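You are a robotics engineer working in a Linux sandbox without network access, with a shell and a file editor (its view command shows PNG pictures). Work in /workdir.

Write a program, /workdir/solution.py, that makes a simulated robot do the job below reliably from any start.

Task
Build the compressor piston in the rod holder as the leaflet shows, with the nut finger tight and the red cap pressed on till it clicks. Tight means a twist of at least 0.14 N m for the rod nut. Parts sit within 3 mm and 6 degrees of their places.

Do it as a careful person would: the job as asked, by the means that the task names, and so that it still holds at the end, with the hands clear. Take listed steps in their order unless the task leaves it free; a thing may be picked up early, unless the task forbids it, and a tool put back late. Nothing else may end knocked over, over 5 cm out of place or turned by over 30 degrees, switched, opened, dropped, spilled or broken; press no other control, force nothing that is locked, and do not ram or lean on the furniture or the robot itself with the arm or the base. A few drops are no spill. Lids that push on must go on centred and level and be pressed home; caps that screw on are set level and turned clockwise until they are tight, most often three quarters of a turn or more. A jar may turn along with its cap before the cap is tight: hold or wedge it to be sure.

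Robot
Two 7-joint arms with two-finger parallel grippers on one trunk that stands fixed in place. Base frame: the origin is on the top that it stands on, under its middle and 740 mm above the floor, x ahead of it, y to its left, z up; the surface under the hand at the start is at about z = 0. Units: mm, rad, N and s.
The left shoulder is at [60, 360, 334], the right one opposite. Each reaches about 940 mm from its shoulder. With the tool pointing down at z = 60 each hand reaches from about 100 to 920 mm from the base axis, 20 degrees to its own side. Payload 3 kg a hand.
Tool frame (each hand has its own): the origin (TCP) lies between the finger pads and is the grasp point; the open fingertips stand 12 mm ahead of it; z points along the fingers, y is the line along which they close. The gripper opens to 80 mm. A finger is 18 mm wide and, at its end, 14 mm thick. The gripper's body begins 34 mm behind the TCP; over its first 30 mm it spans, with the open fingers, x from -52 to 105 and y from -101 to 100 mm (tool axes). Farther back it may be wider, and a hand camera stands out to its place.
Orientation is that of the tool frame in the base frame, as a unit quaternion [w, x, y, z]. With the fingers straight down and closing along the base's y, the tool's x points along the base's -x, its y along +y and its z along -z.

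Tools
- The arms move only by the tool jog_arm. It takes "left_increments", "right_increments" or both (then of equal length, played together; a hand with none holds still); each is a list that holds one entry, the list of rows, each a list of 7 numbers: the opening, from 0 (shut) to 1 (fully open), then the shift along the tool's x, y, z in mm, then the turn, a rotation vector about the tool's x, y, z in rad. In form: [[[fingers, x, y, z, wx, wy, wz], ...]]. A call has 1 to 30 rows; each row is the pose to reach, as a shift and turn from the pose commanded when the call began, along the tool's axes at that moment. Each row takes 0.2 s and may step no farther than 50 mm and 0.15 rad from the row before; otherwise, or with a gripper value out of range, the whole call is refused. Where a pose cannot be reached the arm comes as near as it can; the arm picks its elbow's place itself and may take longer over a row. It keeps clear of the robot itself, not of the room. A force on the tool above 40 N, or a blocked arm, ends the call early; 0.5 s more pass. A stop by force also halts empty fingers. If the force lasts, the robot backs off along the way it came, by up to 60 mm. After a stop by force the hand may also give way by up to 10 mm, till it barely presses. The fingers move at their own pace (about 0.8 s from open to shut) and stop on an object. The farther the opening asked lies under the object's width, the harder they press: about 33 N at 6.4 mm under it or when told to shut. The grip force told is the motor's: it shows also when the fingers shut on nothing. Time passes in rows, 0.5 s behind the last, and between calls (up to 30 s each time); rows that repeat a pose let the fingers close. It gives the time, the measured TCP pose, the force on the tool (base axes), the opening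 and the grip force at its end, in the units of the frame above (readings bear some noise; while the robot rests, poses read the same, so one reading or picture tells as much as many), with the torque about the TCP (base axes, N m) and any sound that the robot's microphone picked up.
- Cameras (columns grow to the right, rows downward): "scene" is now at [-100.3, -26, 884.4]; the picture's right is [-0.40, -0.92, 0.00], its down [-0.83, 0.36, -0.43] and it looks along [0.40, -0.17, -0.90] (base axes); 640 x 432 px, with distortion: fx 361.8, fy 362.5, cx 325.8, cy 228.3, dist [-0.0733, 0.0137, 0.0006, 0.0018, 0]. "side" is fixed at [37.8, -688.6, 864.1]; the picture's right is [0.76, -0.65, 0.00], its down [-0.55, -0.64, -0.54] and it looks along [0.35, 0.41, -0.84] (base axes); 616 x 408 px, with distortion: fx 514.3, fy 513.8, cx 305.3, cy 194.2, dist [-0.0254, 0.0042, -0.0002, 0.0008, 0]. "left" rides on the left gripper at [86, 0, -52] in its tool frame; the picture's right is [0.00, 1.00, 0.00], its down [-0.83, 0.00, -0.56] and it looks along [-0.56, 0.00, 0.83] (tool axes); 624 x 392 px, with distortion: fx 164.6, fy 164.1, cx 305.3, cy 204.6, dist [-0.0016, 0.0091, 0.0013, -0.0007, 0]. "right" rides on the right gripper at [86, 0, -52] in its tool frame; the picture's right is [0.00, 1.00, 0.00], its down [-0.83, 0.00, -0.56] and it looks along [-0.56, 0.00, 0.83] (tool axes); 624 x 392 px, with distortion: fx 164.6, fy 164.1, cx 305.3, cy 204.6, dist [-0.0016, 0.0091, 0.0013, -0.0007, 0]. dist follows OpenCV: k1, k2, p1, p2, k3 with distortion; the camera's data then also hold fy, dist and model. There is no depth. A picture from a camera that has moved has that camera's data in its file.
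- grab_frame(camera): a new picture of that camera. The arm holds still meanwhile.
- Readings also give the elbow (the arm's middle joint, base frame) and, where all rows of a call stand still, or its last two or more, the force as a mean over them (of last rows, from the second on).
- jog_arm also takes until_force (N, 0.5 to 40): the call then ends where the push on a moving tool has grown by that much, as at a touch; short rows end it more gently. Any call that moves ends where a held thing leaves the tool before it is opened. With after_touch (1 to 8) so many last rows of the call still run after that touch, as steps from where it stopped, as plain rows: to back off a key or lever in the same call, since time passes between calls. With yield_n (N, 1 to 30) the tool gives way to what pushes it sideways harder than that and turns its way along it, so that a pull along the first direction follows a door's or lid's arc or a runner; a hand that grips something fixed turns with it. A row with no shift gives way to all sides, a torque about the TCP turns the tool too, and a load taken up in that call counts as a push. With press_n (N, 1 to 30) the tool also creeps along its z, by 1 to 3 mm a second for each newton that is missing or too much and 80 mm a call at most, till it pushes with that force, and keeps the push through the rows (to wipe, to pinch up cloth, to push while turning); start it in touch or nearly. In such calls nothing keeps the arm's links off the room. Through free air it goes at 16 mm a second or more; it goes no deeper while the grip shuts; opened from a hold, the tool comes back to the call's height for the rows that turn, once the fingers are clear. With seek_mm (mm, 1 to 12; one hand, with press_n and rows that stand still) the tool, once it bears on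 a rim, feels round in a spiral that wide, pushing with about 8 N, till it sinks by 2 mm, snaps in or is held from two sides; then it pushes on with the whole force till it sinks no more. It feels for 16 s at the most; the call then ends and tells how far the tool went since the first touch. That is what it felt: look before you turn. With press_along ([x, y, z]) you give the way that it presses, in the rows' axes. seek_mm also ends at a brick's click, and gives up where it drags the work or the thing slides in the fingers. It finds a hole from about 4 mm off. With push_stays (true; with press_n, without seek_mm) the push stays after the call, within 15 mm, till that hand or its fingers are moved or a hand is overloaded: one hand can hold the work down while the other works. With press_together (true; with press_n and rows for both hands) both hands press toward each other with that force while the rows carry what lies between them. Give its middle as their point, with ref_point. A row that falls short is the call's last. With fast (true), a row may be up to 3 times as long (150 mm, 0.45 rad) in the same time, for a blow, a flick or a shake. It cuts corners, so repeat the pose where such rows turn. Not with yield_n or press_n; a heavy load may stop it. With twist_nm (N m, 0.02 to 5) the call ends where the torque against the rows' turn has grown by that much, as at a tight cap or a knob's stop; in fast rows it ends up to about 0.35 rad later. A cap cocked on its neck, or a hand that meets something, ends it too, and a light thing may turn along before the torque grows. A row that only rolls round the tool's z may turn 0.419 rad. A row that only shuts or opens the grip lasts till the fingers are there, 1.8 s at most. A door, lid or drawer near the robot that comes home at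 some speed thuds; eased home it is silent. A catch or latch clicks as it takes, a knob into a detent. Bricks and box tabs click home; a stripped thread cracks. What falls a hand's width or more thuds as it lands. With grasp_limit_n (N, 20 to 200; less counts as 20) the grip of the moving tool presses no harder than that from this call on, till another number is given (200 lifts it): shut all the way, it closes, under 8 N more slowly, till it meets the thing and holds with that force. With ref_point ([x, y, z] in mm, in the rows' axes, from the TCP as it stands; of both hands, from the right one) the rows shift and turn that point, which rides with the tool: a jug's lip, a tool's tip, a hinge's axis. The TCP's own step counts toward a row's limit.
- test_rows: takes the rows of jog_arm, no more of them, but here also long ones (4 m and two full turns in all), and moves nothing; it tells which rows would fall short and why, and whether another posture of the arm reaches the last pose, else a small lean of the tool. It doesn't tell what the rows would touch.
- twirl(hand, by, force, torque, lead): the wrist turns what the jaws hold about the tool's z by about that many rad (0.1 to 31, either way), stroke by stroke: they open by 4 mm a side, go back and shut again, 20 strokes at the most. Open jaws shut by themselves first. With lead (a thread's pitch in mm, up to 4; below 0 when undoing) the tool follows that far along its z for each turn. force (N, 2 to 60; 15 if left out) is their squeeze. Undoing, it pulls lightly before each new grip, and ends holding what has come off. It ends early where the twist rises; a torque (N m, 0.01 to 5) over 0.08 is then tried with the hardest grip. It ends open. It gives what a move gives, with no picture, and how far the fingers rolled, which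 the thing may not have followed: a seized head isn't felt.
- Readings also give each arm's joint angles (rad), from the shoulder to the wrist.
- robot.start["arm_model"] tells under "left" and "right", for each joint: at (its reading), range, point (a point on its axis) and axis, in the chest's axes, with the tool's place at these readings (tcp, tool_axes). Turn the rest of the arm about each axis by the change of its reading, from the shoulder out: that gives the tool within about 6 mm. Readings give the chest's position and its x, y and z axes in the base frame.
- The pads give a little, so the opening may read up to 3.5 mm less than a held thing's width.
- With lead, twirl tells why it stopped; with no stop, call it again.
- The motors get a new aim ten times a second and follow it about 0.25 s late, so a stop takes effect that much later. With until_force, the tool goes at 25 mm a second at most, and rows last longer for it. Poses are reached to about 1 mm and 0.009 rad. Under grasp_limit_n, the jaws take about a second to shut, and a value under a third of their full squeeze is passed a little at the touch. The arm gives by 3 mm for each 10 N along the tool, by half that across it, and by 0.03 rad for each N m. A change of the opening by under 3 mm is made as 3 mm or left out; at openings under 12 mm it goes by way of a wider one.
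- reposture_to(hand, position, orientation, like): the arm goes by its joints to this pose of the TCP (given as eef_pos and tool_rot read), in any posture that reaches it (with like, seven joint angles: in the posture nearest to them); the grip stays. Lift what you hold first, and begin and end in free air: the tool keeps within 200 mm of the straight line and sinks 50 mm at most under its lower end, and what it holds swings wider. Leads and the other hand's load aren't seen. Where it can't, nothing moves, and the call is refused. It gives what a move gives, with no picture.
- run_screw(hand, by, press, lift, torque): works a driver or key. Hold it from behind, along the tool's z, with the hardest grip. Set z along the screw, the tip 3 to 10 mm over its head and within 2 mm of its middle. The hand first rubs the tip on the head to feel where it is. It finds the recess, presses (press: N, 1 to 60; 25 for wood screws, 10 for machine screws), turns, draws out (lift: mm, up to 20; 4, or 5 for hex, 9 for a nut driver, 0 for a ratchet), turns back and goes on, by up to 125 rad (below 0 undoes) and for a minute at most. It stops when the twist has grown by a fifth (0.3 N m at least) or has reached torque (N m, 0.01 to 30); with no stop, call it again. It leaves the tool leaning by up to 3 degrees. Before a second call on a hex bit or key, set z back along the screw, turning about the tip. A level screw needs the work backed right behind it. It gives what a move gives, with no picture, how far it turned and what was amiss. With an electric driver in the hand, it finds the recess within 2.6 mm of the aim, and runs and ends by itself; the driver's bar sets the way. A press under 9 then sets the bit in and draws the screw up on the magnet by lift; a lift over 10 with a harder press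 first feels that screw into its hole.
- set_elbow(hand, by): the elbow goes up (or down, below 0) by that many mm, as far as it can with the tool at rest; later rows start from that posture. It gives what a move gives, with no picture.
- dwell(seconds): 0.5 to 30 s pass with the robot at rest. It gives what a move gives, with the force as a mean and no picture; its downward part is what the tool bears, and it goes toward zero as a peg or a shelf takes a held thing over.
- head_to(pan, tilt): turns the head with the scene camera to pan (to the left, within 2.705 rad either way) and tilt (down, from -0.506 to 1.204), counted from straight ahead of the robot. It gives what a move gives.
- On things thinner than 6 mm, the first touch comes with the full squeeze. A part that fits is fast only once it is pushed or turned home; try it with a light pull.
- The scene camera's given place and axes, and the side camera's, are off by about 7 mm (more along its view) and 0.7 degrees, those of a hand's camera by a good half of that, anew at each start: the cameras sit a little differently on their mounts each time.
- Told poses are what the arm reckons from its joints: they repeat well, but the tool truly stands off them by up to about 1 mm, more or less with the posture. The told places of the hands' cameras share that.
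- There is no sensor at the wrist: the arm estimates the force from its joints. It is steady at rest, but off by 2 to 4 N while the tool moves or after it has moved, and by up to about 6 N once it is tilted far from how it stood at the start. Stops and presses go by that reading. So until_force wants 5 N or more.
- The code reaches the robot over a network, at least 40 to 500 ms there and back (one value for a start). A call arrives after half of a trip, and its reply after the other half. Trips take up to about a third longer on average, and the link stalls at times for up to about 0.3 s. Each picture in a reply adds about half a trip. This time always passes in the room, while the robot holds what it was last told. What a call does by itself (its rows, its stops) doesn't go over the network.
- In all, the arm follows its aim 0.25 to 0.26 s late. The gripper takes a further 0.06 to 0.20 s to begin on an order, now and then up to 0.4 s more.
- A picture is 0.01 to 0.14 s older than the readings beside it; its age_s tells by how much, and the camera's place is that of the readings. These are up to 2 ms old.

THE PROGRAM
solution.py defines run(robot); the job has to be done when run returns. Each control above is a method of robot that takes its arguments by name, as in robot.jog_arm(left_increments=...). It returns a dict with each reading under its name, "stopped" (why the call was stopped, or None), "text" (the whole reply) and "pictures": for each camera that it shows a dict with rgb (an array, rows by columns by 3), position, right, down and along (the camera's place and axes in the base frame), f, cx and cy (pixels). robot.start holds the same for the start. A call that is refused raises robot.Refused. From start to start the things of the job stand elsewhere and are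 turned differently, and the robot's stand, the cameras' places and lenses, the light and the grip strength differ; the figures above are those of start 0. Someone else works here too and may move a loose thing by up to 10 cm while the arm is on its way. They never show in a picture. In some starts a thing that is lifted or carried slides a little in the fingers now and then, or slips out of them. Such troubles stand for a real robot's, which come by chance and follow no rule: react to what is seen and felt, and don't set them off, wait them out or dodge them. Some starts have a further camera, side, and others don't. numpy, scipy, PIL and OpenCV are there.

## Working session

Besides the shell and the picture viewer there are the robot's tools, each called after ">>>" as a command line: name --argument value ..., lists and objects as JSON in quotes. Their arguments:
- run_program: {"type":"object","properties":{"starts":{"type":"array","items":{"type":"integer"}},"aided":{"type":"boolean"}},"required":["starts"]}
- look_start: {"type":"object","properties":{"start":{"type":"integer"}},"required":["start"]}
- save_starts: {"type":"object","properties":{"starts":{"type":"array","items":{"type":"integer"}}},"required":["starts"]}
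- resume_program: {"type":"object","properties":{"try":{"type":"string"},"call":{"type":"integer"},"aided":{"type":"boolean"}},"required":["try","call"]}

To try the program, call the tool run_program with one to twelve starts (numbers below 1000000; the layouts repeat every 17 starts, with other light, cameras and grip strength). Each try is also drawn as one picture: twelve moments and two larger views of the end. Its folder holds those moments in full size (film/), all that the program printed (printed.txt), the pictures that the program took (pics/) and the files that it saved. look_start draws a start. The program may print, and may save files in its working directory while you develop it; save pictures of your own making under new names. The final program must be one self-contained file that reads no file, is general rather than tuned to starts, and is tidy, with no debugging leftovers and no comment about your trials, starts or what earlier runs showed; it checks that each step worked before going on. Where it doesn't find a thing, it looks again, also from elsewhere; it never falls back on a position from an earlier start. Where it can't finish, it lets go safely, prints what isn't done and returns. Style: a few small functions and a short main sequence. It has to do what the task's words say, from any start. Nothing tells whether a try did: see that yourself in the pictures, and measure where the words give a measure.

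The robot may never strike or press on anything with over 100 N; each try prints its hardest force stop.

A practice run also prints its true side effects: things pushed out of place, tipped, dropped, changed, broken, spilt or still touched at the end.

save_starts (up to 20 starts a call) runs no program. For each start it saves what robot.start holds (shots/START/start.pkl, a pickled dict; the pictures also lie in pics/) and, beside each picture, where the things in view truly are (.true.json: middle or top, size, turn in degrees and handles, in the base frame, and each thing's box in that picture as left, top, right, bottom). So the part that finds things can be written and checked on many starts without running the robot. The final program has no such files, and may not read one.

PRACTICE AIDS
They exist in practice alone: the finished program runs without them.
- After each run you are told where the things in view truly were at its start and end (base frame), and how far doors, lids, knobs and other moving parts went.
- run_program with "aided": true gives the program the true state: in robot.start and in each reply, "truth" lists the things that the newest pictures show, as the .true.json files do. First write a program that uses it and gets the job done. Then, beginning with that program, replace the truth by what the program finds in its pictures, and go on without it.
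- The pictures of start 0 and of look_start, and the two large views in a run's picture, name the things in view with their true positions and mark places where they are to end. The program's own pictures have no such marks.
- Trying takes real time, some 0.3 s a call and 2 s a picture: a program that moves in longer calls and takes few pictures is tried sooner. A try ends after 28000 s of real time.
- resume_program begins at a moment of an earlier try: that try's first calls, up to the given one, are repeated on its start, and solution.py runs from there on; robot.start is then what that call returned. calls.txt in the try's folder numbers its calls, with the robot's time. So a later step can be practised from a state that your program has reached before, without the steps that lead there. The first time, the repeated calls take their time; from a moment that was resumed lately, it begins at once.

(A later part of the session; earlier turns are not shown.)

```bash
cd /workdir; ls; ls dev dev/old; wc -l dev/s*.py; cat dev/final; cat dev/mk; cat dev/mkres
```

```text
dev
pics
runs
shots
solution.py
start0
v
dev:
base.py
cam.py
cover.py
crop.py
dims.py
ds.py
e1.py
e2.py
e2lib.py
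e3.py
e3lib.py
fake.py
final
inject.py
kin.py
lg
lib.py
log.py
lp.py
mk
mkres
old
plan.py
probe.py
py
res.py
s1_geom.py
s2_vision.py
s3_motion.py
s4_job.py
shim.py
shw.py
slips.py
surv.py
t1.py
t10.py
t11.py
t12.py
t13.py
t14.py
t15.py
t16.py
t17.py
t18.py
t19.py
t2.py
t20.py
t21.py
t22.py
t23.py
t24.py
t25.py
t26.py
t27.py
t3.py
t4.py
t5.py
t6.py
t7.py
t8.py
t9.py
tr.py
truths.py
why.py
x1.py
x2.py
x3.py
x4.py

dev/old:
s1_geom.py
s2_vision.py
s3_motion.py
s4_job.py
solution_x3.py
v30
v40
v40_solution.py
v41
v42
v43
v43_solution.py
v44
v44_solution.py
  101 dev/s1_geom.py
  380 dev/s2_vision.py
  277 dev/s3_motion.py
  658 dev/s4_job.py
   39 dev/shim.py
   10 dev/shw.py
   10 dev/slips.py
    9 dev/surv.py
 1484 total
#!/usr/bin/env python
"""solution.py without notes and shim"""
import re, ast, subprocess
src = ''.join(open('/workdir/dev/%s.py' % n).read() for n in ('s1_geom', 's2_vision', 's3_motion', 's4_job'))
src = ''.join(l for l in src.splitlines(True) if not re.match(r'\s*(for p in self.loose: )?note\(', l))
assert 'note(' not in src
ast.parse(src); open('/workdir/solution.py', 'w').write(src.rstrip() + '\n')
print(len(src.splitlines()), 'lines; longest', max(map(len, src.splitlines())))
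subprocess.run('python -m pyflakes /workdir/solution.py', shell=True)
#!/bin/bash
cd /workdir; cat dev/s1_geom.py dev/s2_vision.py dev/s3_motion.py dev/s4_job.py dev/shim.py ${1:+dev/$1.py} > solution.py; python -c "import ast;ast.parse(open('solution.py').read())"; python -m pyflakes solution.py 2>/dev/null; wc -l solution.py
#!/bin/bash
# mkres RUN CALL [MORE] [PIN]
cd /workdir; dev/mk res; echo "_RUN, _CALL, _MORE, _PIN = '$1', $2, ${3:-1}, ${4:-1}" >> solution.py
```

```bash
cd /workdir; cat dev/s4_job.py
```

```text
# ---------------------------------------------------------------- the bench

# Parts in the leaflet's order: kind, and the foot's place along the holder and its height once it is seated.
Member = namedtuple('Member', 'kind x z')
STEPS = [Member(*step) for step in (
    ('rod', 0, 10), ('bottom plate', 0, 80), ('rider band', 0, 88), ('ring carrier', 0, 100), ('scraper ring', 0, 105),
    ('ring carrier', 0, 113.5), ('sealing ring', 0, 118.5), ('ring carrier', 0, 127), ('sealing ring', 0, 132),
    ('band carrier', 0, 140), ('rider band', 0, 145), ('dowel pin', -17, 145), ('dowel pin', 17, 145),
    ('top plate', 0, 157), ('washer', 0, 167), ('nut', 0, 171), ('cap', 0, 186))]
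IN_RACK = [Member('rod', 0, 10), Member('dowel pin', 50, 10), Member('dowel pin', 80, 10), Member('washer', 112, 18)]
TOP_PLATE = next(step for step in STEPS if step.kind == 'top plate')
RINGS = ('rider band', 'scraper ring', 'sealing ring')
ROUNDS = {'rider band': (23, 28), 'scraper ring': (22, 28), 'sealing ring': (22, 28), 'nut': (5, 10), 'cap': (0, 9)}
EYE = (86, 0, -52)  # the camera in the tool frame
YAWS = np.radians(np.arange(-180, 180, 15))
Part = namedtuple('Part', 'kind where slot', defaults=(None,))


def blocks_of(shape, where):
    return [Block(*placed(np.array([p.x, 0, p.top]), where), *(
        (0, where[3], p.length / 2, p.width / 2) if p.sides == 4 else (p.length / 2,))) for p in shape if p.solid]


def lowest_of(part):
    return part.where[2] - resting(part.kind, part.where, *part.where[3:])[2]


def seat_of(member, where):
    """Where a member is, in an assembly that stands at `where`."""
    return np.r_[placed(np.array([member.x, 0, member.z]), where), where[3:]]


class Bench:
    """What is known of the table: the fixtures, the loose parts and the parts already built in."""

    def __init__(self, arms, middle):
        self.near, self.far = arms  # the arm on the holder's side, and the one that helps where that cannot reach
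        self.arm, self.middle, self.surveys = self.far, middle, 0
        self.fixed = [WALL, Block(580, 0, 270, 0, 0, 140, 2000)]  # till the leaflet is found, all the room it may take
        self.loose, self.built, self.visited = [], [], []
        self.stack = self.rack = self.leaflet = self.first_plan = None

    def stack_blocks(self):
        return blocks_of(assembly(self.built[:11] + self.built[13:]), self.stack)

    def blocks(self, stack=True):
        loose = [block for part in self.loose for block in blocks_of(SHAPES[part.kind], part.where)]
        rack = [] if self.rack is None else blocks_of(SHAPES['rack'], self.rack)
        return self.fixed + rack + loose + self.stack_blocks() * stack

    def work_with(self, arm):
        if arm is not self.arm:
            self.arm.park(self.blocks())
            arm.read(self.arm.reply)
            self.arm = arm
            if arm.holder is not None:
                self.stack = np.r_[arm.holder[:3], self.stack[3:]]

    def view(self, place, offset, z, yaw, lean):
        """A picture from a height and an offset beside a place, with about this yaw."""
        poses = [[pose_at(place[:2] + turn(2, a)[:2, :2] @ offset, z, a, lean, EYE)] for a in YAWS]
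        self.arm.approach(poses, self.blocks(), 2 * wrap(YAWS - yaw) ** 2)
        return self.arm.look()

    def overview(self):
        """Pictures of the whole table, from other places each time."""
        x, y = ((340, 0), (300, 70), (380, -70))[self.surveys % 3]
        self.surveys += 1
        self.work_with(self.near)
        self.arm.opening = 0
        return [self.view((x, self.middle + y + side * 210), (0, 0), 430, 0, 0.35) for side in (1, 0, -1)]

    def calibrate(self, holder, pictures):
        """Learn from the empty holder how the working arm's camera sits on its mount, and where the holder is."""
        views = ((-30, 0), 170, 0, 0.72), ((30, 60), 260, -1.5, 0.72), ((-30, -40), 170, 1.5, 0.72), ((-130, 0), 160, 0, 0)
        pictures = pictures + [self.view(holder, *view) for view in views]
        found = fit(pictures, SHAPES['holder'], holder, [10, 10, 0, 0.05, 0], 14, np.repeat([4, 0.01], 3))
        note('holder', found.where, found.share); note('mount', self.arm.mount * [1, 1, 1, 1e3, 1e3, 1e3])
        self.stack = self.arm.holder = found.where

    def survey(self):
        """Find holder, leaflet, rack and parts, and calibrate both hands."""
        for _ in range(3):
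            pictures = self.overview()
            plan = Plan(pictures, self.middle)
            scores, (holder, rack, leaflet) = zip(
                plan.oblong('holder', 110, 60, np.arange(-np.pi, 0, 0.08)),
                plan.oblong('cream', 164, 63, np.arange(-np.pi, 0, 0.08)),
                plan.oblong('cream', 420, 30, np.arange(-2.1, -1, 0.03), open_behind=True))
            note('fixtures', np.array(scores, float), holder, rack, leaflet)
            if min(scores) > 0.4:
                break
        else:
            raise Trouble('holder, rack and leaflet were not all found')
        self.leaflet = placed(np.array([(x, y, z) for x in (-228, 228) for y, z in ((-12, 0), (85, 280), (205, 0))]), leaflet)
        self.fixed = [WALL, Block(*placed(np.array([0, 85, 270]), leaflet), 0, leaflet[3], 215, 105, 0.46)]
        self.fixed += blocks_of(SHAPES['holder'], holder)
        ends = [back_off(rack + [0, 0, 0, flip, 0], -52) for flip in (0, np.pi)]
        self.loose = [Part('rod', seat_of(IN_RACK[0], end)) for end in ends]
        self.calibrate(holder, pictures)
        fits = [fit(pictures, SHAPES['rack'] + assembly(IN_RACK), end, [10, 10, 0, 0.05, 0], 5) for end in ends]
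        note('rack', *[x for f in fits for x in f])
        self.rack = max(fits, key=lambda f: f.score).where
        self.loose = [Part(slot.kind, seat_of(slot, self.rack), slot) for slot in IN_RACK]
        self.first_plan = self.list_parts(pictures)
        self.work_with(self.far)
        self.calibrate(self.stack, [self.view(self.stack, (0, side * 150), 430, 0, 0.35) for side in (-1, 1)])

    def list_parts(self, pictures):
        """List anew the parts that lie flat on the table, and give the plan that shows them."""
        self.loose = [part for part in self.loose if part.slot]
        tall = [corners_of(block) for block in self.blocks()[2:] if block.top > 30]
        plan, wanted = Plan(pictures, self.middle, [self.leaflet, *tall]), [step.kind for step in STEPS[len(self.built):]]
        self.loose += [Part(kind, np.r_[place, 0, 0, 0]) for kind, size in ROUNDS.items() for place in plan.rounds(kind, *size)]
        faces = sorted((plate_face(pictures, place) for place in plan.rounds('grey', 9, 25)), key=lambda f: f[1])
        plain, holed = [w for holes, _, w in faces if not holes], [w for holes, _, w in faces[::-1] if holes]
        for places, first, rest in ((plain, 'bottom plate', 'ring carrier'), (holed, 'band carrier', 'top plate')):
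            self.loose += [Part(first if first in wanted and not k else rest, where) for k, where in enumerate(places)]
        for p in self.loose: note('  loose', *p[:2])
        return plan

    def follow_rack(self, pictures, plan):
        """Find the rack anew, in case it has been moved, and with it the parts that stand in it."""
        score, middle = plan.oblong('cream', 164, 63, self.rack[3] + np.arange(-1, 1, 0.08))
        if score > 0.3:
            found = fit(pictures, SHAPES['rack'], back_off(middle, -52), [10, 10, 0, 0.05, 0], 5)
            note('  rack', score, found.where - self.rack, found.share)
            self.rack = found.where if found.share > 0.25 else self.rack
        self.loose = [part._replace(where=seat_of(part.slot, self.rack)) if part.slot else part for part in self.loose]

    def free_places(self):
        """Some places with room round them, apart from each other and handy for both arms; the best first."""
        places = np.array([(x, self.middle + y, 0) for x in range(220, 421, 20) for y in range(-380, 381, 20)])
        blocks = self.blocks() + [Block(*self.stack[:2], 1, 80)] + [base._replace(radius=220) for base in BASES]
        found = []
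        for _ in range(4):
            found.append(places[np.argmax(np.minimum(room_at(places, blocks), 60) - np.abs(places[:, 1]) / 20)])
            blocks.append(Block(*found[-1][:2], 1, 5))
        return found

    def ways_to_push(self, part, height, blocks):
        """Routes on which a fingertip comes down behind a part or in its hole and shifts it, and their drawbacks."""
        middle = np.r_[placed(np.array([0, 0, height_of(part.kind) / 2]), part.where)[:2], lowest_of(part) + 2]
        stances = np.array([pose_at((0, 0), 0, yaw, lean, (-9 * np.sign(lean), finger, 12))
                            for yaw, lean, finger in product(YAWS, (0, -0.4, 0.3, 0.6, 0.9), (-47, 47))])
        goal, routes, drawbacks = self.free_places()[0], [], []
        for angle, side, length in product(YAWS[::2], (0, -7, 7), (70, 45)):
            along = abs(np.sin(part.where[4]) * np.cos(part.where[3] - angle))
            depth = along * height_of(part.kind) + np.sqrt(1 - along ** 2) * SHAPES[part.kind][0].length
            start = 10 if part.kind in RINGS else -min(depth, 54) / 2 - 12
            track = [(start + share * length, side, up) for share, up in ((0, height), (0, 0), (0.5, 0), (1, 0))]
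            routes.append(stances[:, None] + np.pad(placed(np.array(track), np.r_[middle, angle, 0]), ((0, 0), (0, 2))))
            passed = middle + np.outer((10, 20, 40, 60, 90), np.r_[heading(angle), 0])
            drawbacks.append(gap(passed[3], goal) / 50 - np.sqrt(room_at(passed, blocks)).sum() / 5 + abs(side) / 7 - length / 25)
        return np.concatenate(routes), np.repeat(drawbacks, len(stances))

    def push_out(self, part):
        """Push a part that cannot be gripped where it lies into the open; the hand goes slowly where it may brush things."""
        height = ROD_TOP + 5 if gap(part.where, self.stack) < 80 else 45
        blocks = [block._replace(radius=block.radius - 3.5 * (block.top < height)) for block in self.blocks()]
        routes, drawbacks = self.ways_to_push(part, height, blocks + BASES)
        for arm in (self.near, self.far):
            self.work_with(arm)
            arm.opening = 80
            with suppress(NoWay):
                above, behind, _, end = arm.approach(routes, blocks, drawbacks)
                if arm.touch_down(behind, 10, 0.5) > 4:
                    arm.bumps.append(arm.pose)
                else:
                    arm.move(at_height(end, arm.pose[2] + 0.5), step=6, until_force=12)
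                note('  push', arm.side, behind, end, arm.pose)
                arm.move(*at_height([arm.pose, behind], arm.pose[2] + 15), above, step=10)
                return

    def reluctance(self, part):
        """Parts near the holder are taken first; those by the arm's base come last."""
        return gap(part.where, self.stack) + 1000 * (gap(part.where, SHOULDERS[self.near.side]) < 200)

    def inspect(self, kind, place):
        """Look at a place from three sides; gives the part of this kind that is there, if any."""
        height, away = 130 + size_of(kind), bearing(self.stack, place)
        for arm in (self.near, self.far):
            self.work_with(arm)
            pictures = []
            for angle in away + np.array([1.1, -1.1, 0, 2.1, -2.1, np.pi]):
                if len(pictures) < 3:
                    with suppress(NoWay):
                        pictures.append(self.view(place + 0.45 * height * heading(angle), (0, 0), height, arm.pose[3], 0.35))
            if len(pictures) > 1:
                found = locate_stray(pictures, kind, place)
                note('  inspect', kind, place, *found)
                return Part(kind, found.where) if found.share > 0.42 else None
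        return None

    def search(self, kind):
        """Look for a part where the table has changed, where such parts lie and in the rack; at fresh places first."""
        pictures = self.overview()
        plan = self.list_parts(pictures)
        self.follow_rack(pictures, plan)
        changes = [Part(kind, place) for place in plan.changes(self.first_plan, kind) if place[0] > 100]
        slots = [Part(kind, seat_of(slot, self.rack), slot) for slot in IN_RACK if slot.kind == kind]
        guesses = [part for part in changes[:4] + self.loose + slots if part.kind == kind]
        note('  search', kind, np.array([g.where[:2] for g in guesses]), len(changes))
        unlikely = self.visited + 3 * [part.where for part in self.loose if part.kind != kind]
        for guess in sorted(guesses, key=lambda part: sum(gap(part.where, place) < 10 for place in unlikely)):
            self.visited += [guess.where] * (3 if guess.slot else 1)
            part = guess if guess.slot else self.inspect(kind, guess.where[:2])
            if part:
                return next((slot for slot in slots if gap(slot.where, part.where) < 4 and not part.where[4]), part)
        raise Trouble('it is nowhere to be seen')

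    def claim(self, kind, afresh):
        """Strike a part of this kind off the list; it is searched for if the list has none or is in doubt."""
        listed = [part for part in self.loose if part.kind == kind and not afresh]
        part = min(listed, key=self.reluctance) if listed else self.search(kind)
        self.loose = [other for other in self.loose if gap(other.where, part.where) > 15]
        return part


# ---------------------------------------------------------------- the job

# How a part is taken: the tool's leans, the point of the tool that comes onto the part's axis, that point's height
# over the part's foot, the fingers' opening before and their opening with the part between them.
Hold = namedtuple('Hold', 'leans point height opening width')
STEEP, GENTLE, CORNER = (0.72, 0.82, 0.9), (0.45, 0.65, 0.85), (-8, 0, 11)
MAKESHIFT = (0, 0.25, 0.5, 0.8, -0.25, -0.45)  # leans for a part that is only to be moved or set upright
HOLDS = {
    'rod': Hold((0,), (0, 0, 0), 156, 44, 11.5),
    'bottom plate': Hold(STEEP[:1], CORNER, 13, 66, 45.1),
    'ring carrier': Hold(STEEP, CORNER, 8, 66, 40.8),
    'band carrier': Hold(STEEP, CORNER, 10, 66, 45.1),
    'top plate': Hold(STEEP[:2], CORNER, 3.5, 70, 53),
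    'rider band': Hold(STEEP[:2], CORNER, 4, 72, 55),
    'scraper ring': Hold(STEEP[:2], CORNER, 3, 72, 55),
    'sealing ring': Hold(STEEP[:2], CORNER, 3, 72, 55),
    'dowel pin': Hold((0, -0.25), (-3.5, 0, 9), 16.5, 20, 4.9),
    'washer': Hold(GENTLE, (-7, 0, 11), 2.6, 40, 22.5),
    'nut': Hold(GENTLE, (-6, 0, 11), 4.5, 36, 19.7),
    'cap': Hold(GENTLE, (-6, 0, 11), 5, 36, 18.1),
}
LYING = {'rod': Hold((1.6, 1.4, 1.25), (0, 0, 4), 100, 44, 11.5), 'dowel pin': Hold((1.57,), (-12, 0, 9.5), 10.6, 20, 4.9)}
KEYED = ('rod', 'band carrier', 'top plate')  # these go in two ways round only
SOLID = ('rod', 'dowel pin', 'cap')  # all others have the rod through them
ROD_TOP = 195
RIMS = {'rod': 44, 'dowel pin': 157}  # heights of the holes that these go into
SAFE_UNDER = {'rod': 25, 'dowel pin': 5.5}  # height over its seat under which a part may be let go
< truncated lines 247-364 >
...art(self.kind, self.seat() + [0, 0, self.high, 0, 0]), self.yaws_at_stack()
        yaw, lean = self.reach_for(part, yaws)
        part = self.spot(part, 10, 14)
        if self.kind == 'nut' and abs(wrap(yaw - part.where[3] - np.pi / 2, np.pi / 3)) > 0.15:
            yaw, lean = self.reach_for(part, yaws)
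        arm, (over, grasp) = self.arm, self.way_down(part, yaw, lean)
        note('  grasp', arm.side, self.hold, np.array([yaw, lean, slant_of(part, yaw, lean)]))
        arm.go(over)
        if arm.touch_down(grasp, 3, 0.5, 10) > 3:
            arm.bumps.append(arm.pose)
            raise Trouble('the hand met something on its way down')
        part = self.spot(part, 3, 5)
        over, grasp = self.way_down(part, yaw, lean)
        arm.go(at_height(grasp, max(grasp[2], arm.pose[2])))
        arm.grip(0)
        note('  width', arm.width)
        self.check_grip()
        slant, middle = slant_of(part, yaw, lean), placed(np.array([0, 0, self.hold.height]), part.where)
        foot = (middle - grasp[:3]) @ attitude(yaw, lean) + attitude(0, slant).T @ [0, 0, -self.hold.height]
        self.held, self.high = Held(foot * [1, 0, 1], part.where[3] - yaw, slant), None
        if self.kind in LYING and self.hold.width is None:
            self.held = Held(np.zeros(3), self.held.yaw, lean)
        arm.go(over, step=10)
        if part.slot:
            self.check_rack(part, grasp)

    def check_rack(self, part, grasp):
        """A part may jam in the rack and take it along; then both are set down again."""
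        arm, picture = self.arm, self.arm.look()
        down, up = (judge([picture], SHAPES['rack'], self.bench.rack + [0, 0, z, 0, 0], 6) for z in (0, arm.pose[2] - grasp[2]))
        note('  lifted', down.share, up.share)
        if up.share > down.share:
            arm.touch_down(grasp, 8, 0.5)
            arm.bumps.append(arm.pose)
            self.leave_as(part)
            self.let_go()
            raise Trouble('the rack came up with it')

    def has_grip(self):
        return abs(self.arm.width - self.hold.width) < 2 if self.hold.width else 3 < self.arm.width < self.hold.opening - 12

    def check_grip(self):
        if not self.has_grip():
            raise Trouble('it is not between the fingers')

    def move_aside(self):
        """Put the part on a free place: as nearly upright as the hand can turn it, a lying rod with its top to the near arm."""
        arm, bench, held = self.arm, self.bench, self.held
        flip = held.lean > 2.4 and self.kind != 'cap'
        stances = (56, 1.5, 0) if flip else (0, np.clip(held.lean, -0.45, 0.85), 0), (0, arm.pose[4], 10)
        routes, drawbacks = [], []
        for (rank, place), yaw, (z, lean, drawback) in product(enumerate(bench.free_places()), YAWS, stances):
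            down = over_table(pose_at(place, z, yaw, lean, held.foot))
            askew = wrap(yaw + held.yaw - bearing(place, SHOULDERS[bench.near.side])) * (self.kind == 'rod')
            routes.append([at_height(down, down[2] + 45), down])
            drawbacks.append(drawback + rank / 3 + 2 * askew ** 2)
        _, down = arm.approach(routes, bench.blocks(), drawbacks)
        note('  aside', arm.side, down, held.lean)
        arm.touch_down(down, 12, 2)
        arm.rise(arm.pose[2] + 1.5)
        if self.hold.width and abs(down[4] - held.lean) < 0.1:
            self.leave_as(Part(self.kind, np.r_[(down[:3] + attitude(*down[3:]) @ held.foot)[:2], 0, down[3] + held.yaw, 0]))
        self.let_go()

    def leave_as(self, part):
        self.bench.loose.append(part)
        self.claimed = False

    def stow(self):
        """Stand the rod back in the rack, where it can be taken by its top."""
        seat, held = seat_of(IN_RACK[0], self.bench.rack), self.held
        routes = [[pose_at(seat, z, yaw, held.lean, held.foot) for z in (70, 47, 18)] for yaw in YAWS]
        _, over, inside = self.arm.approach(routes, self.bench.blocks())
        self.arm.go(over, step=15)
        shifts = [(along, across) for across in (0, 2.5, -2.5) for along in (0, 3, -3, 6, -6, 9, -9)]
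        if self.feel_in([inside + np.r_[turn(2, inside[3])[:2, :2] @ shift, 0, 0, 0] for shift in shifts]) > 5.5:
            raise Trouble('it does not go back into the rack')
        self.leave_as(Part('rod', seat, IN_RACK[0]))
        self.let_go()

    def gauge(self):
        """Feel on the holder's top how far the rod hangs out of the fingers."""
        arm = self.arm
        slide = arm.touch_down(at_height(arm.pose, RIMS['rod'] + self.held.foot[2]), 7, 7)
        note('  gauge', slide)
        self.held = self.held._replace(foot=self.held.foot + [0, 0, max(slide, -1)])
        arm.rise(arm.pose[2] + 20)

    def aim(self):
        """See how the part now sits in the fingers or, for a pin, where its hole is."""
        arm, bench, picture, lean = self.arm, self.bench, self.arm.look(), self.arm.pose[4]
        self.check_grip()
        if self.kind == 'dowel pin':
            hole = [disc(RIMS[self.kind], RIMS[self.kind], 6.8, self.step.x)]
            found = fit([picture], hole, np.r_[arm.holder[:3], bench.stack[3:]], [1, 1, 0, 0.3, 0], 10)
            note('  goal', found.where - arm.holder, found.share)
            bench.stack = found.where
            return
        guess = np.r_[attitude(0, lean) @ self.held.foot, self.held.yaw, 0]
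        spread = [2, 0.5, 3, 0.1 * (self.kind in SYMMETRY), 0]
        found = fit([picture.seen_from(np.r_[arm.position, arm.pose[3:]])], SHAPES[self.kind], guess, spread, 4)
        note('  held', found.where - guess, found.share)
        if found.share > 0.25:
            foot = np.r_[found.where[:2], min(guess[2], found.where[2] + 2)]
            self.held = Held(attitude(0, lean).T @ foot, found.where[3], self.held.lean)

    def way_to_seat(self, yaw):
        """The poses well over the rim that the part has to pass, just over that rim, and on the seat."""
        goal, rim = self.seat(), RIMS.get(self.kind, ROD_TOP)
        heights = 85 if self.kind == 'rod' else ROD_TOP + 20, rim + 7, THREAD_START if self.kind == 'nut' else goal[2]
        return [pose_at(goal, z, yaw, self.held.lean, self.held.foot) for z in heights]

    def feel_in(self, poses):
        """Lower the part onto each of these poses in turn, till it goes down into one; tell how high it stayed."""
        arm = self.arm
        arm.read(arm.reply)
        for pose in poses:
            high = arm.touch_down(pose, arm.pose[2] - pose[2], 6)
            note('  lower', pose - poses[0], arm.position - pose[:3], arm.reply['stopped'])
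            self.check_grip()
            if high < 5.5:
                break
            arm.rise(arm.pose[2] + 3)
        return high

    def spin_in(self, yaw):
        """Turn the rod under a light push till its flats find the pocket; tell how high it stayed."""
        arm = self.arm
        roomy = np.sign(2 * arm.joints[6] - LOWEST[6] - HIGHEST[6]) * SIGNS[arm.side][6]
        for twist in roomy * np.arange(-0.15, np.pi, 0.15):
            seat = self.way_to_seat(yaw + twist)[-1]
            arm.move(*np.linspace(arm.pose, at_height(seat, arm.pose[2]), 6)[1:], press_n=6)
            arm.read(arm.reply)
            note('  spin', twist, arm.position - seat[:3])
            if arm.position[2] < seat[2] + 28:
                break
        return self.feel_in([seat])

    def lower(self, yaw):
        """Lower the part till it bears; where it catches, lift it a little and try close by."""
        self.offered = True
        self.arm.go(*self.way_to_seat(yaw)[:2], step=15)
        tries = SHIFTS[:7] + TWISTS * (self.kind == 'top plate') + SHIFTS[7:] * (self.kind != 'rod')
        high = self.feel_in([self.way_to_seat(yaw + twist)[-1] + [x, y, 0, 0, 0] for x, y, twist in tries])
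        if self.kind == 'rod' and high > SAFE_UNDER['rod']:
            high = self.spin_in(yaw)
        if high > SAFE_UNDER.get(self.kind, max(178 - self.step.z, 5.5)):
            raise Trouble('it does not go down onto its seat')

    def place(self):
        """Bring the part over its seat, put it down and let go."""
        arm, bench, keyed = self.arm, self.bench, self.kind in KEYED
        yaws = bench.stack[3] - self.held.yaw + np.array([0, np.pi]) if keyed else self.yaws_at_stack(self.found_lying)
        aside = 70 if self.found_lying else {'rod': 19, 'dowel pin': 35}.get(self.kind, 70)
        routes = [[back_off(way[self.found_lying], aside), *way] for way in map(self.way_to_seat, yaws)]
        yaw = arm.approach(routes, bench.blocks(stack=False))[0, 3]
        if self.kind == 'rod':
            self.gauge()
        self.aim()
        if keyed:
            yaw += wrap(bench.stack[3] + AHEAD * (self.kind == 'band carrier') - self.held.yaw - yaw, np.pi)
        self.lower(yaw)
        if self.kind == 'cap':
            arm.move(arm.pose - [0, 0, 10, 0, 0], step=2, until_force=18)
        if self.kind == 'top plate':
            error = wrap(arm.holder[3] + AHEAD - self.held.yaw - arm.pose[3], np.pi)
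            note('  align', error)
            arm.go(at_height(self.way_to_seat(arm.pose[3] + error)[-1], arm.pose[2]))
            bench.stack = arm.holder
        self.let_go()

    def let_go(self):
        self.held = None
        self.arm.grip(max(self.hold.opening, self.arm.opening))
        self.arm.leave()

    def tighten(self):
        """Take the nut from above and turn it down its thread till the twist rises."""
        arm, z = self.arm, THREAD_START if self.high is None else self.step.z + self.high
        arm.opening = self.hold.opening
        routes = [[pose_at(self.seat(), height, yaw) for height in (ABOVE, z + 15)] for yaw in YAWS]
        arm.go(arm.approach(routes, self.bench.blocks(stack=False))[-1], step=6, until_force=10)
        for _ in range(3):
            angle = np.clip((arm.position[2] - self.step.z - 12.5) * 2 * np.pi / 1.75, 3, 20)
            arm.read(arm.robot.twirl(hand=arm.side, by=float(angle), lead=1.75, torque=0.25))
            note('  twirl', arm.position, arm.reply['stopped'])
            if arm.reply['stopped']:
                break
        tight = 'twist' in (arm.reply['stopped'] or '')
        self.let_go()
        self.tight = tight and not self.square_up()

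    def square_up(self):
        """If tightening has dragged the dowelled plates round, turn them back; tell whether that was needed."""
        arm, bench, seat = self.arm, self.bench, seat_of(TOP_PLATE, self.arm.holder)
        found = locate([bench.view(seat, (0, 0), 260, arm.pose[3], 0)], TOP_PLATE.kind, seat, 8)
        error = wrap(found.where[3] - seat[3], np.pi)
        note('  square', np.degrees(error), found.where - seat, found.share)
        if found.share < 0.25 or abs(error) < 0.06:
            return False
        arm.opening = opening = HOLDS[TOP_PLATE.kind].opening
        routes = [[pose_at(seat, z, yaw) for z in (ABOVE, seat[2] + 14.5)] for yaw in YAWS]
        arm.go(arm.approach(routes, bench.blocks(stack=False))[-1], step=6, until_force=10)
        arm.grip(0)
        arm.move(*np.linspace(arm.pose, arm.pose + [0, 0, 0, AHEAD - error, 0], 9)[1:], twist_nm=1.0)
        arm.grip(opening)
        arm.leave()
        return True

    def deliver(self):
        """Bring the part onto its seat or, if it lies awkwardly, to where it can be taken properly."""
        if self.kind != 'nut' or self.high is None:
            if not self.held:
                self.pick()
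            if self.hold.leans is MAKESHIFT:
                return self.move_aside()
            if self.kind == 'rod' and self.found_lying:
                return self.stow()
            self.place()
        if self.kind == 'nut':
            self.tighten()

    def recover(self, trouble):
        """After a mishap, keep hold of the part only if it is still between the fingers and can be brought on."""
        if self.held:
            self.arm.grip(0)
        if not self.held or not self.has_grip():
            self.let_go()
        elif isinstance(trouble, NoWay):
            self.move_aside()

    def is_seated(self):
        """Press on the part's top with the fingertips, and feel whether it is there and all the way down."""
        arm, hold, slanted = self.arm, HOLDS[self.kind], self.kind not in LYING
        if self.held or not self.offered:
            return False
        top, tip = self.step.z + height_of(self.kind), (-9 if slanted else hold.point[0], 0, 12)
        touches = [pose_at(self.seat(), top, yaw, 0.72 * slanted, tip) for yaw in self.yaws_at_stack()]
        arm.opening = 0 if self.kind in SOLID else max(hold.width - 6, 15)
        touch = arm.approach([[at_height(t, CARRY), t] for t in touches], self.bench.blocks(stack=False))[-1]
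        high = arm.touch_down(touch, 6, 9, 25 if self.kind == 'cap' else 8)
        note('  pat', high, arm.reply['stopped'], arm.sounds)
        arm.leave()
        self.offered = high > -2.5
        self.high = high if self.offered else None
        return self.offered and high < 1.8 and (self.tight or self.kind != 'nut')


def build_in(bench, step):
    """Get one part onto its seat, going on from wherever a mishap leaves it."""
    errand = Errand(bench, step)
    note('STEP', *step)
    for _ in range(20):
        try:
            if errand.is_seated():
                return bench.built.append(step)
            errand.deliver()
        except Trouble as trouble:
            print(f'{step.kind}: {trouble}')
            note('TROUBLE', trouble)
            with suppress(Trouble):
                errand.recover(trouble)
    if errand.held:
        errand.move_aside()
    raise Trouble(f'the {step.kind} could not be seated')


def find_holder(robot, arms):
    """The holder's rough place from the head's camera; if it does not show, with the arms aside and the head turned."""
    picture = robot.start['pictures']['scene']
    for pan in (0.4, -0.4, 0.0, None):
        score, where = Plan([Picture(picture, np.zeros(6))], 0).oblong('holder', 110, 60, np.radians([-120, -90, -60, 0]))
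        if score > 0.4:
            return where
        if pan is None:
            raise Trouble('the rod holder is nowhere to be seen')
        for arm in arms:
            arm.park([WALL])
        robot.head_to(pan=pan, tilt=1.12)
        picture = robot.grab_frame(camera='scene')['pictures']['scene']


def run(robot):
    steps, arms = list(STEPS), [Arm(robot, 'right'), Arm(robot, 'left')]
    try:
        middle = find_holder(robot, arms)[1]
        bench = Bench(arms if middle < 0 else arms[::-1], middle)
        bench.survey()
        while steps:
            build_in(bench, steps[0])
            steps.pop(0)
        bench.arm.rise(330)
        print('The piston is built' + ('.' if 'snap' in bench.arm.sounds else ', but the cap was not heard to click.'))
    except (Trouble, robot.Refused) as trouble:
        print(f'Stopped: {trouble}. Not built in: {", ".join(step.kind for step in steps) or "nothing"}.')
```

```bash
cd /workdir; cp dev/old/v44_solution.py solution.py; sed -n 245,366p dev/s4_job.py; cat dev/s1_geom.py
```

```text
RIMS = {'rod': 44, 'dowel pin': 157}  # heights of the holes that these go into
SAFE_UNDER = {'rod': 25, 'dowel pin': 5.5}  # height over its seat under which a part may be let go
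AHEAD = 0.025  # the dowelled plates are set this far round, since tightening the nut drags them back
THREAD_START = 182  # height of the nut's foot before it is turned
ABOVE = 225  # height of the tool from which the empty fingers clear the rod
SHIFTS = [(*(r * heading(k * 2 * np.pi / n)), 0) for r, n in ((0, 1), (1.8, 6), (3.4, 12)) for k in range(n)]
TWISTS = [(0, 0, sign * angle) for angle in np.arange(1, 9) * 0.05 for sign in (1, -1)]
# A part in the hand: its foot in the tool frame, its yaw less the tool's, and the lean at which it is level.
Held = namedtuple('Held', 'foot yaw lean')


def slant_of(part, yaw, lean):
    """The lean at which a part would be level, once it is taken with this yaw and lean."""
    pitch = np.arctan2(np.sin(part.where[4]) * np.cos(part.where[3] - yaw), np.cos(part.where[4]))
    return wrap(lean - pitch - 0.8, 2 * np.pi if part.kind in ONE_WAY_UP else np.pi) + 0.8


def makeshift(part):
    """A hold for a part that cannot be taken in a way that suits its seat."""
    if not part.where[4]:
        return HOLDS[part.kind]._replace(leans=MAKESHIFT)
    base = SHAPES[part.kind][0]
    depth, height = min(base.length / 2, 7), LYING[part.kind].height if part.kind in LYING else base.top / 2
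    return Hold(MAKESHIFT, (depth - 9, 0, 12 - depth), height, base.length + 20, None)


def over_table(pose):
    """The same pose, raised if need be so that the fingertips clear the table."""
    return at_height(pose, max(pose[2], 1 + 12 * np.cos(pose[4]) + 9 * abs(np.sin(pose[4]))))


class Errand:
    """One part's way from the table to its seat."""

    def __init__(self, bench, step):
        self.bench, self.step, self.kind, self.hold = bench, step, step.kind, HOLDS[step.kind]
        self.held = None  # how the part sits in the fingers
        self.high = None  # how far over its seat it rests, if it is on the stack
        self.claimed = self.offered = self.tight = False  # struck off the list, brought over its seat, screwed home

    @property
    def arm(self):
        return self.bench.arm

    @property
    def found_lying(self):
        return self.hold is LYING.get(self.kind)

    def seat(self):
        """Only a pin's seat is taken from where the stack was last seen; all other parts are centred on the holder."""
        return seat_of(self.step, self.bench.stack if self.step.x else self.arm.holder)

    def yaws_at_stack(self, sideways=False):
        """Only a pin is so near the rod that the hand has to come from one side."""
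        if self.kind != 'dowel pin':
            return YAWS
        inward = self.bench.stack[3] + np.pi * (self.step.x > 0)
        return inward + (np.pi + np.linspace(-0.8, 0.8, 7) if sideways else np.array([0, -0.25, 0.25]))

    def spot(self, part, span, tolerance):
        """Measure a level part, or the rack that it stands in, from where the camera is."""
        bench = self.bench
        if part.where[4]:
            return part
        if part.slot:
            found = fit([self.arm.look()], SHAPES['rack'] + assembly([part.slot]), bench.rack, [3, 3, 0, 0.03, 0], 4)
            bench.rack = found.where
            found = found._replace(where=seat_of(part.slot, bench.rack))
        else:
            found = locate([self.arm.look()], self.kind, part.where, span)
        note('  spot', self.kind, found.where, found.share, gap(found.where, part.where))
        if found.share < 0.25 or gap(found.where, part.where) > tolerance:
            raise Trouble('it is not where it was')
        return part._replace(where=found.where)

    def way_down(self, part, yaw, lean):
        hold = self.hold
        middle = placed(np.array([0, 0, hold.height]), part.where)
        point = np.multiply(hold.point, [min(lean / 0.45, 1) if hold.leans is MAKESHIFT else 1, 1, 1])
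        grasp = over_table(pose_at(middle, middle[2], yaw, lean, point))
        return [at_height(grasp, grasp[2] + 42 if self.high is None else ABOVE), grasp]

    def options(self, part, yaws):
        """The ways to take a part, best first: an arm, a hold, and rows of yaw, lean and drawback."""
        near, far = self.bench.near, self.bench.far
        hold = LYING.get(self.kind) if part.where[4] else HOLDS[self.kind]
        if hold:
            low_on_rod = 10 < self.step.z < 100  # there the camera would meet the rod at steeper slants
            slants = hold.leans[:1] if low_on_rod else hold.leans
            yaws = part.where[3] + np.array([0, np.pi]) if part.where[4] else yaws
            off_flats = np.abs(wrap(yaws - part.where[3] - np.pi / 2, np.pi / 3)) * (self.kind == 'nut')
            ways = [(yaw, slant - slant_of(part, yaw, 0), k / 2 + 5 * off) for yaw, off in zip(yaws, off_flats)
                    for k, slant in enumerate(slants)]
            ways = [way for way in ways if -0.47 < way[1] < 0.92]
            yield from ((arm, hold, ways) for arm in (near, far) if ways and (arm is near or self.kind != 'rod'))
        if not part.slot and self.high is None:
            skews = np.abs(np.sin(YAWS) * np.sin(part.where[4]))
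            ways = [(yaw, lean, abs(lean) + 3 * skew + 4 * max(abs(slant_of(part, yaw, lean) - 0.2), 0.65))
                    for yaw, skew in zip(part.where[3] + YAWS, skews) for lean in MAKESHIFT if skew < 0.55]
            yield from ((arm, makeshift(part), ways) for arm in (far, near))

    def reach_for(self, part, yaws):
        """Bring a hand over the part in the best way that is open, and give its yaw and lean."""
        for arm, self.hold, ways in self.options(part, yaws):
            self.bench.work_with(arm)
            arm.opening, drawbacks = self.hold.opening, np.array(ways)[:, 2]
            with suppress(NoWay):
                routes = [self.way_down(part, yaw, lean) for yaw, lean, _ in ways]
                return arm.approach(routes, self.bench.blocks(stack=self.high is None), drawbacks)[0, 3:]
        if not part.slot and self.high is None:
            self.bench.push_out(part)
        raise Trouble('neither hand could take it where it lay')

    def pick(self):
        """Take the part up; if it is level, look at it again on the way down."""
        if self.high is None:
            afresh, self.claimed = self.claimed, True
            part, yaws = self.bench.claim(self.kind, afresh), YAWS
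        else:
            part, yaws = Part(self.kind, self.seat() + [0, 0, self.high, 0, 0]), self.yaws_at_stack()
        yaw, lean = self.reach_for(part, yaws)
        part = self.spot(part, 10, 14)
"""Builds the compressor piston in its rod holder, with one arm and that arm's camera.

Lengths are mm and angles rad, in the base frame unless said otherwise. A pose is
(x, y, z, yaw, lean): the tool's place, and its wrist leaning by `lean` toward `yaw`.
Discs are held at a slant, so that the rod can pass through them and clear the hand.
"""
from collections import namedtuple
from contextlib import suppress
from copy import copy
from functools import reduce
from itertools import product

import cv2
import numpy as np
from scipy.optimize import differential_evolution, least_squares
from scipy.spatial.transform import Rotation


class Trouble(Exception):
    """A step could not be done."""


class NoWay(Trouble):
    """The arm cannot get there."""


# ---------------------------------------------------------------- geometry

def turn(axis, angle):
    """Rotation matrices about the x, y or z axis (0, 1, 2)."""
    angle = np.asarray(angle, float)
    i, j = (axis + 1) % 3, (axis + 2) % 3
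    matrix = np.zeros(angle.shape + (3, 3))
    matrix[..., axis, axis] = 1
    matrix[..., i, i] = matrix[..., j, j] = np.cos(angle)
    matrix[..., j, i], matrix[..., i, j] = np.sin(angle), -np.sin(angle)
    return matrix


def attitude(yaw, lean):
    return turn(2, yaw) @ turn(1, np.asarray(lean) + np.pi)


def wrap(angle, period=2 * np.pi):
    return (angle + period / 2) % period - period / 2


def heading(yaw):
    return np.array([np.cos(yaw), np.sin(yaw)])


def gap(one, other):
    """How far apart two places are, seen from above."""
    return np.linalg.norm(one[:2] - other[:2])


def bearing(one, other):
    """The yaw from one place toward another."""
    return np.angle((other[:2] - one[:2]) @ [1, 1j])


def pose_at(place, z, yaw, lean=0.0, point=(0, 0, 0)):
    """The pose that brings a point of the tool frame to a place and height."""
    return np.r_[np.r_[place[:2], z] - attitude(yaw, lean) @ point, yaw, lean]


def back_off(pose, distance):
    """A pose shifted along its yaw: for the tool, toward the wrist, from where the camera sees past the fingers."""
    return pose + np.r_[distance * heading(pose[3]), 0, 0, 0]


def at_height(pose, z):
    pose = np.array(pose, float)
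    pose[..., 2] = z
    return pose


# An obstacle is an upright prism on the table: a rectangle, grown by a radius. One long side may lean inward.
Block = namedtuple('Block', 'x y top radius yaw half_length half_width lean', defaults=(0, 0, 0, 0, 0))


def distance_to(block, points):
    local = (points - [block.x, block.y, 0]) @ turn(2, block.yaw)
    beside = np.maximum(np.abs(local[..., :2]) - [block.half_length, block.half_width], 0)
    beside = np.maximum(np.linalg.norm(beside, axis=-1) - block.radius, 0)
    upright = np.hypot(beside, np.maximum(local[..., 2] - block.top, 0))
    if not block.lean:
        return upright
    return np.maximum(upright, local[..., 2] * np.sin(block.lean) - (local[..., 1] + block.half_width) * np.cos(block.lean))


def room_at(points, blocks):
    return reduce(np.minimum, (distance_to(block, points) for block in blocks))


def corners_of(block):
    ways = heading((np.arange(16) + 0.5) * np.pi / 8).T
    rim = (np.sign(ways) * [block.half_length, block.half_width] + block.radius * ways) @ turn(2, block.yaw)[:2, :2].T
    return np.array([(block.x + x, block.y + y, z) for x, y in rim for z in (0, block.top)])
```

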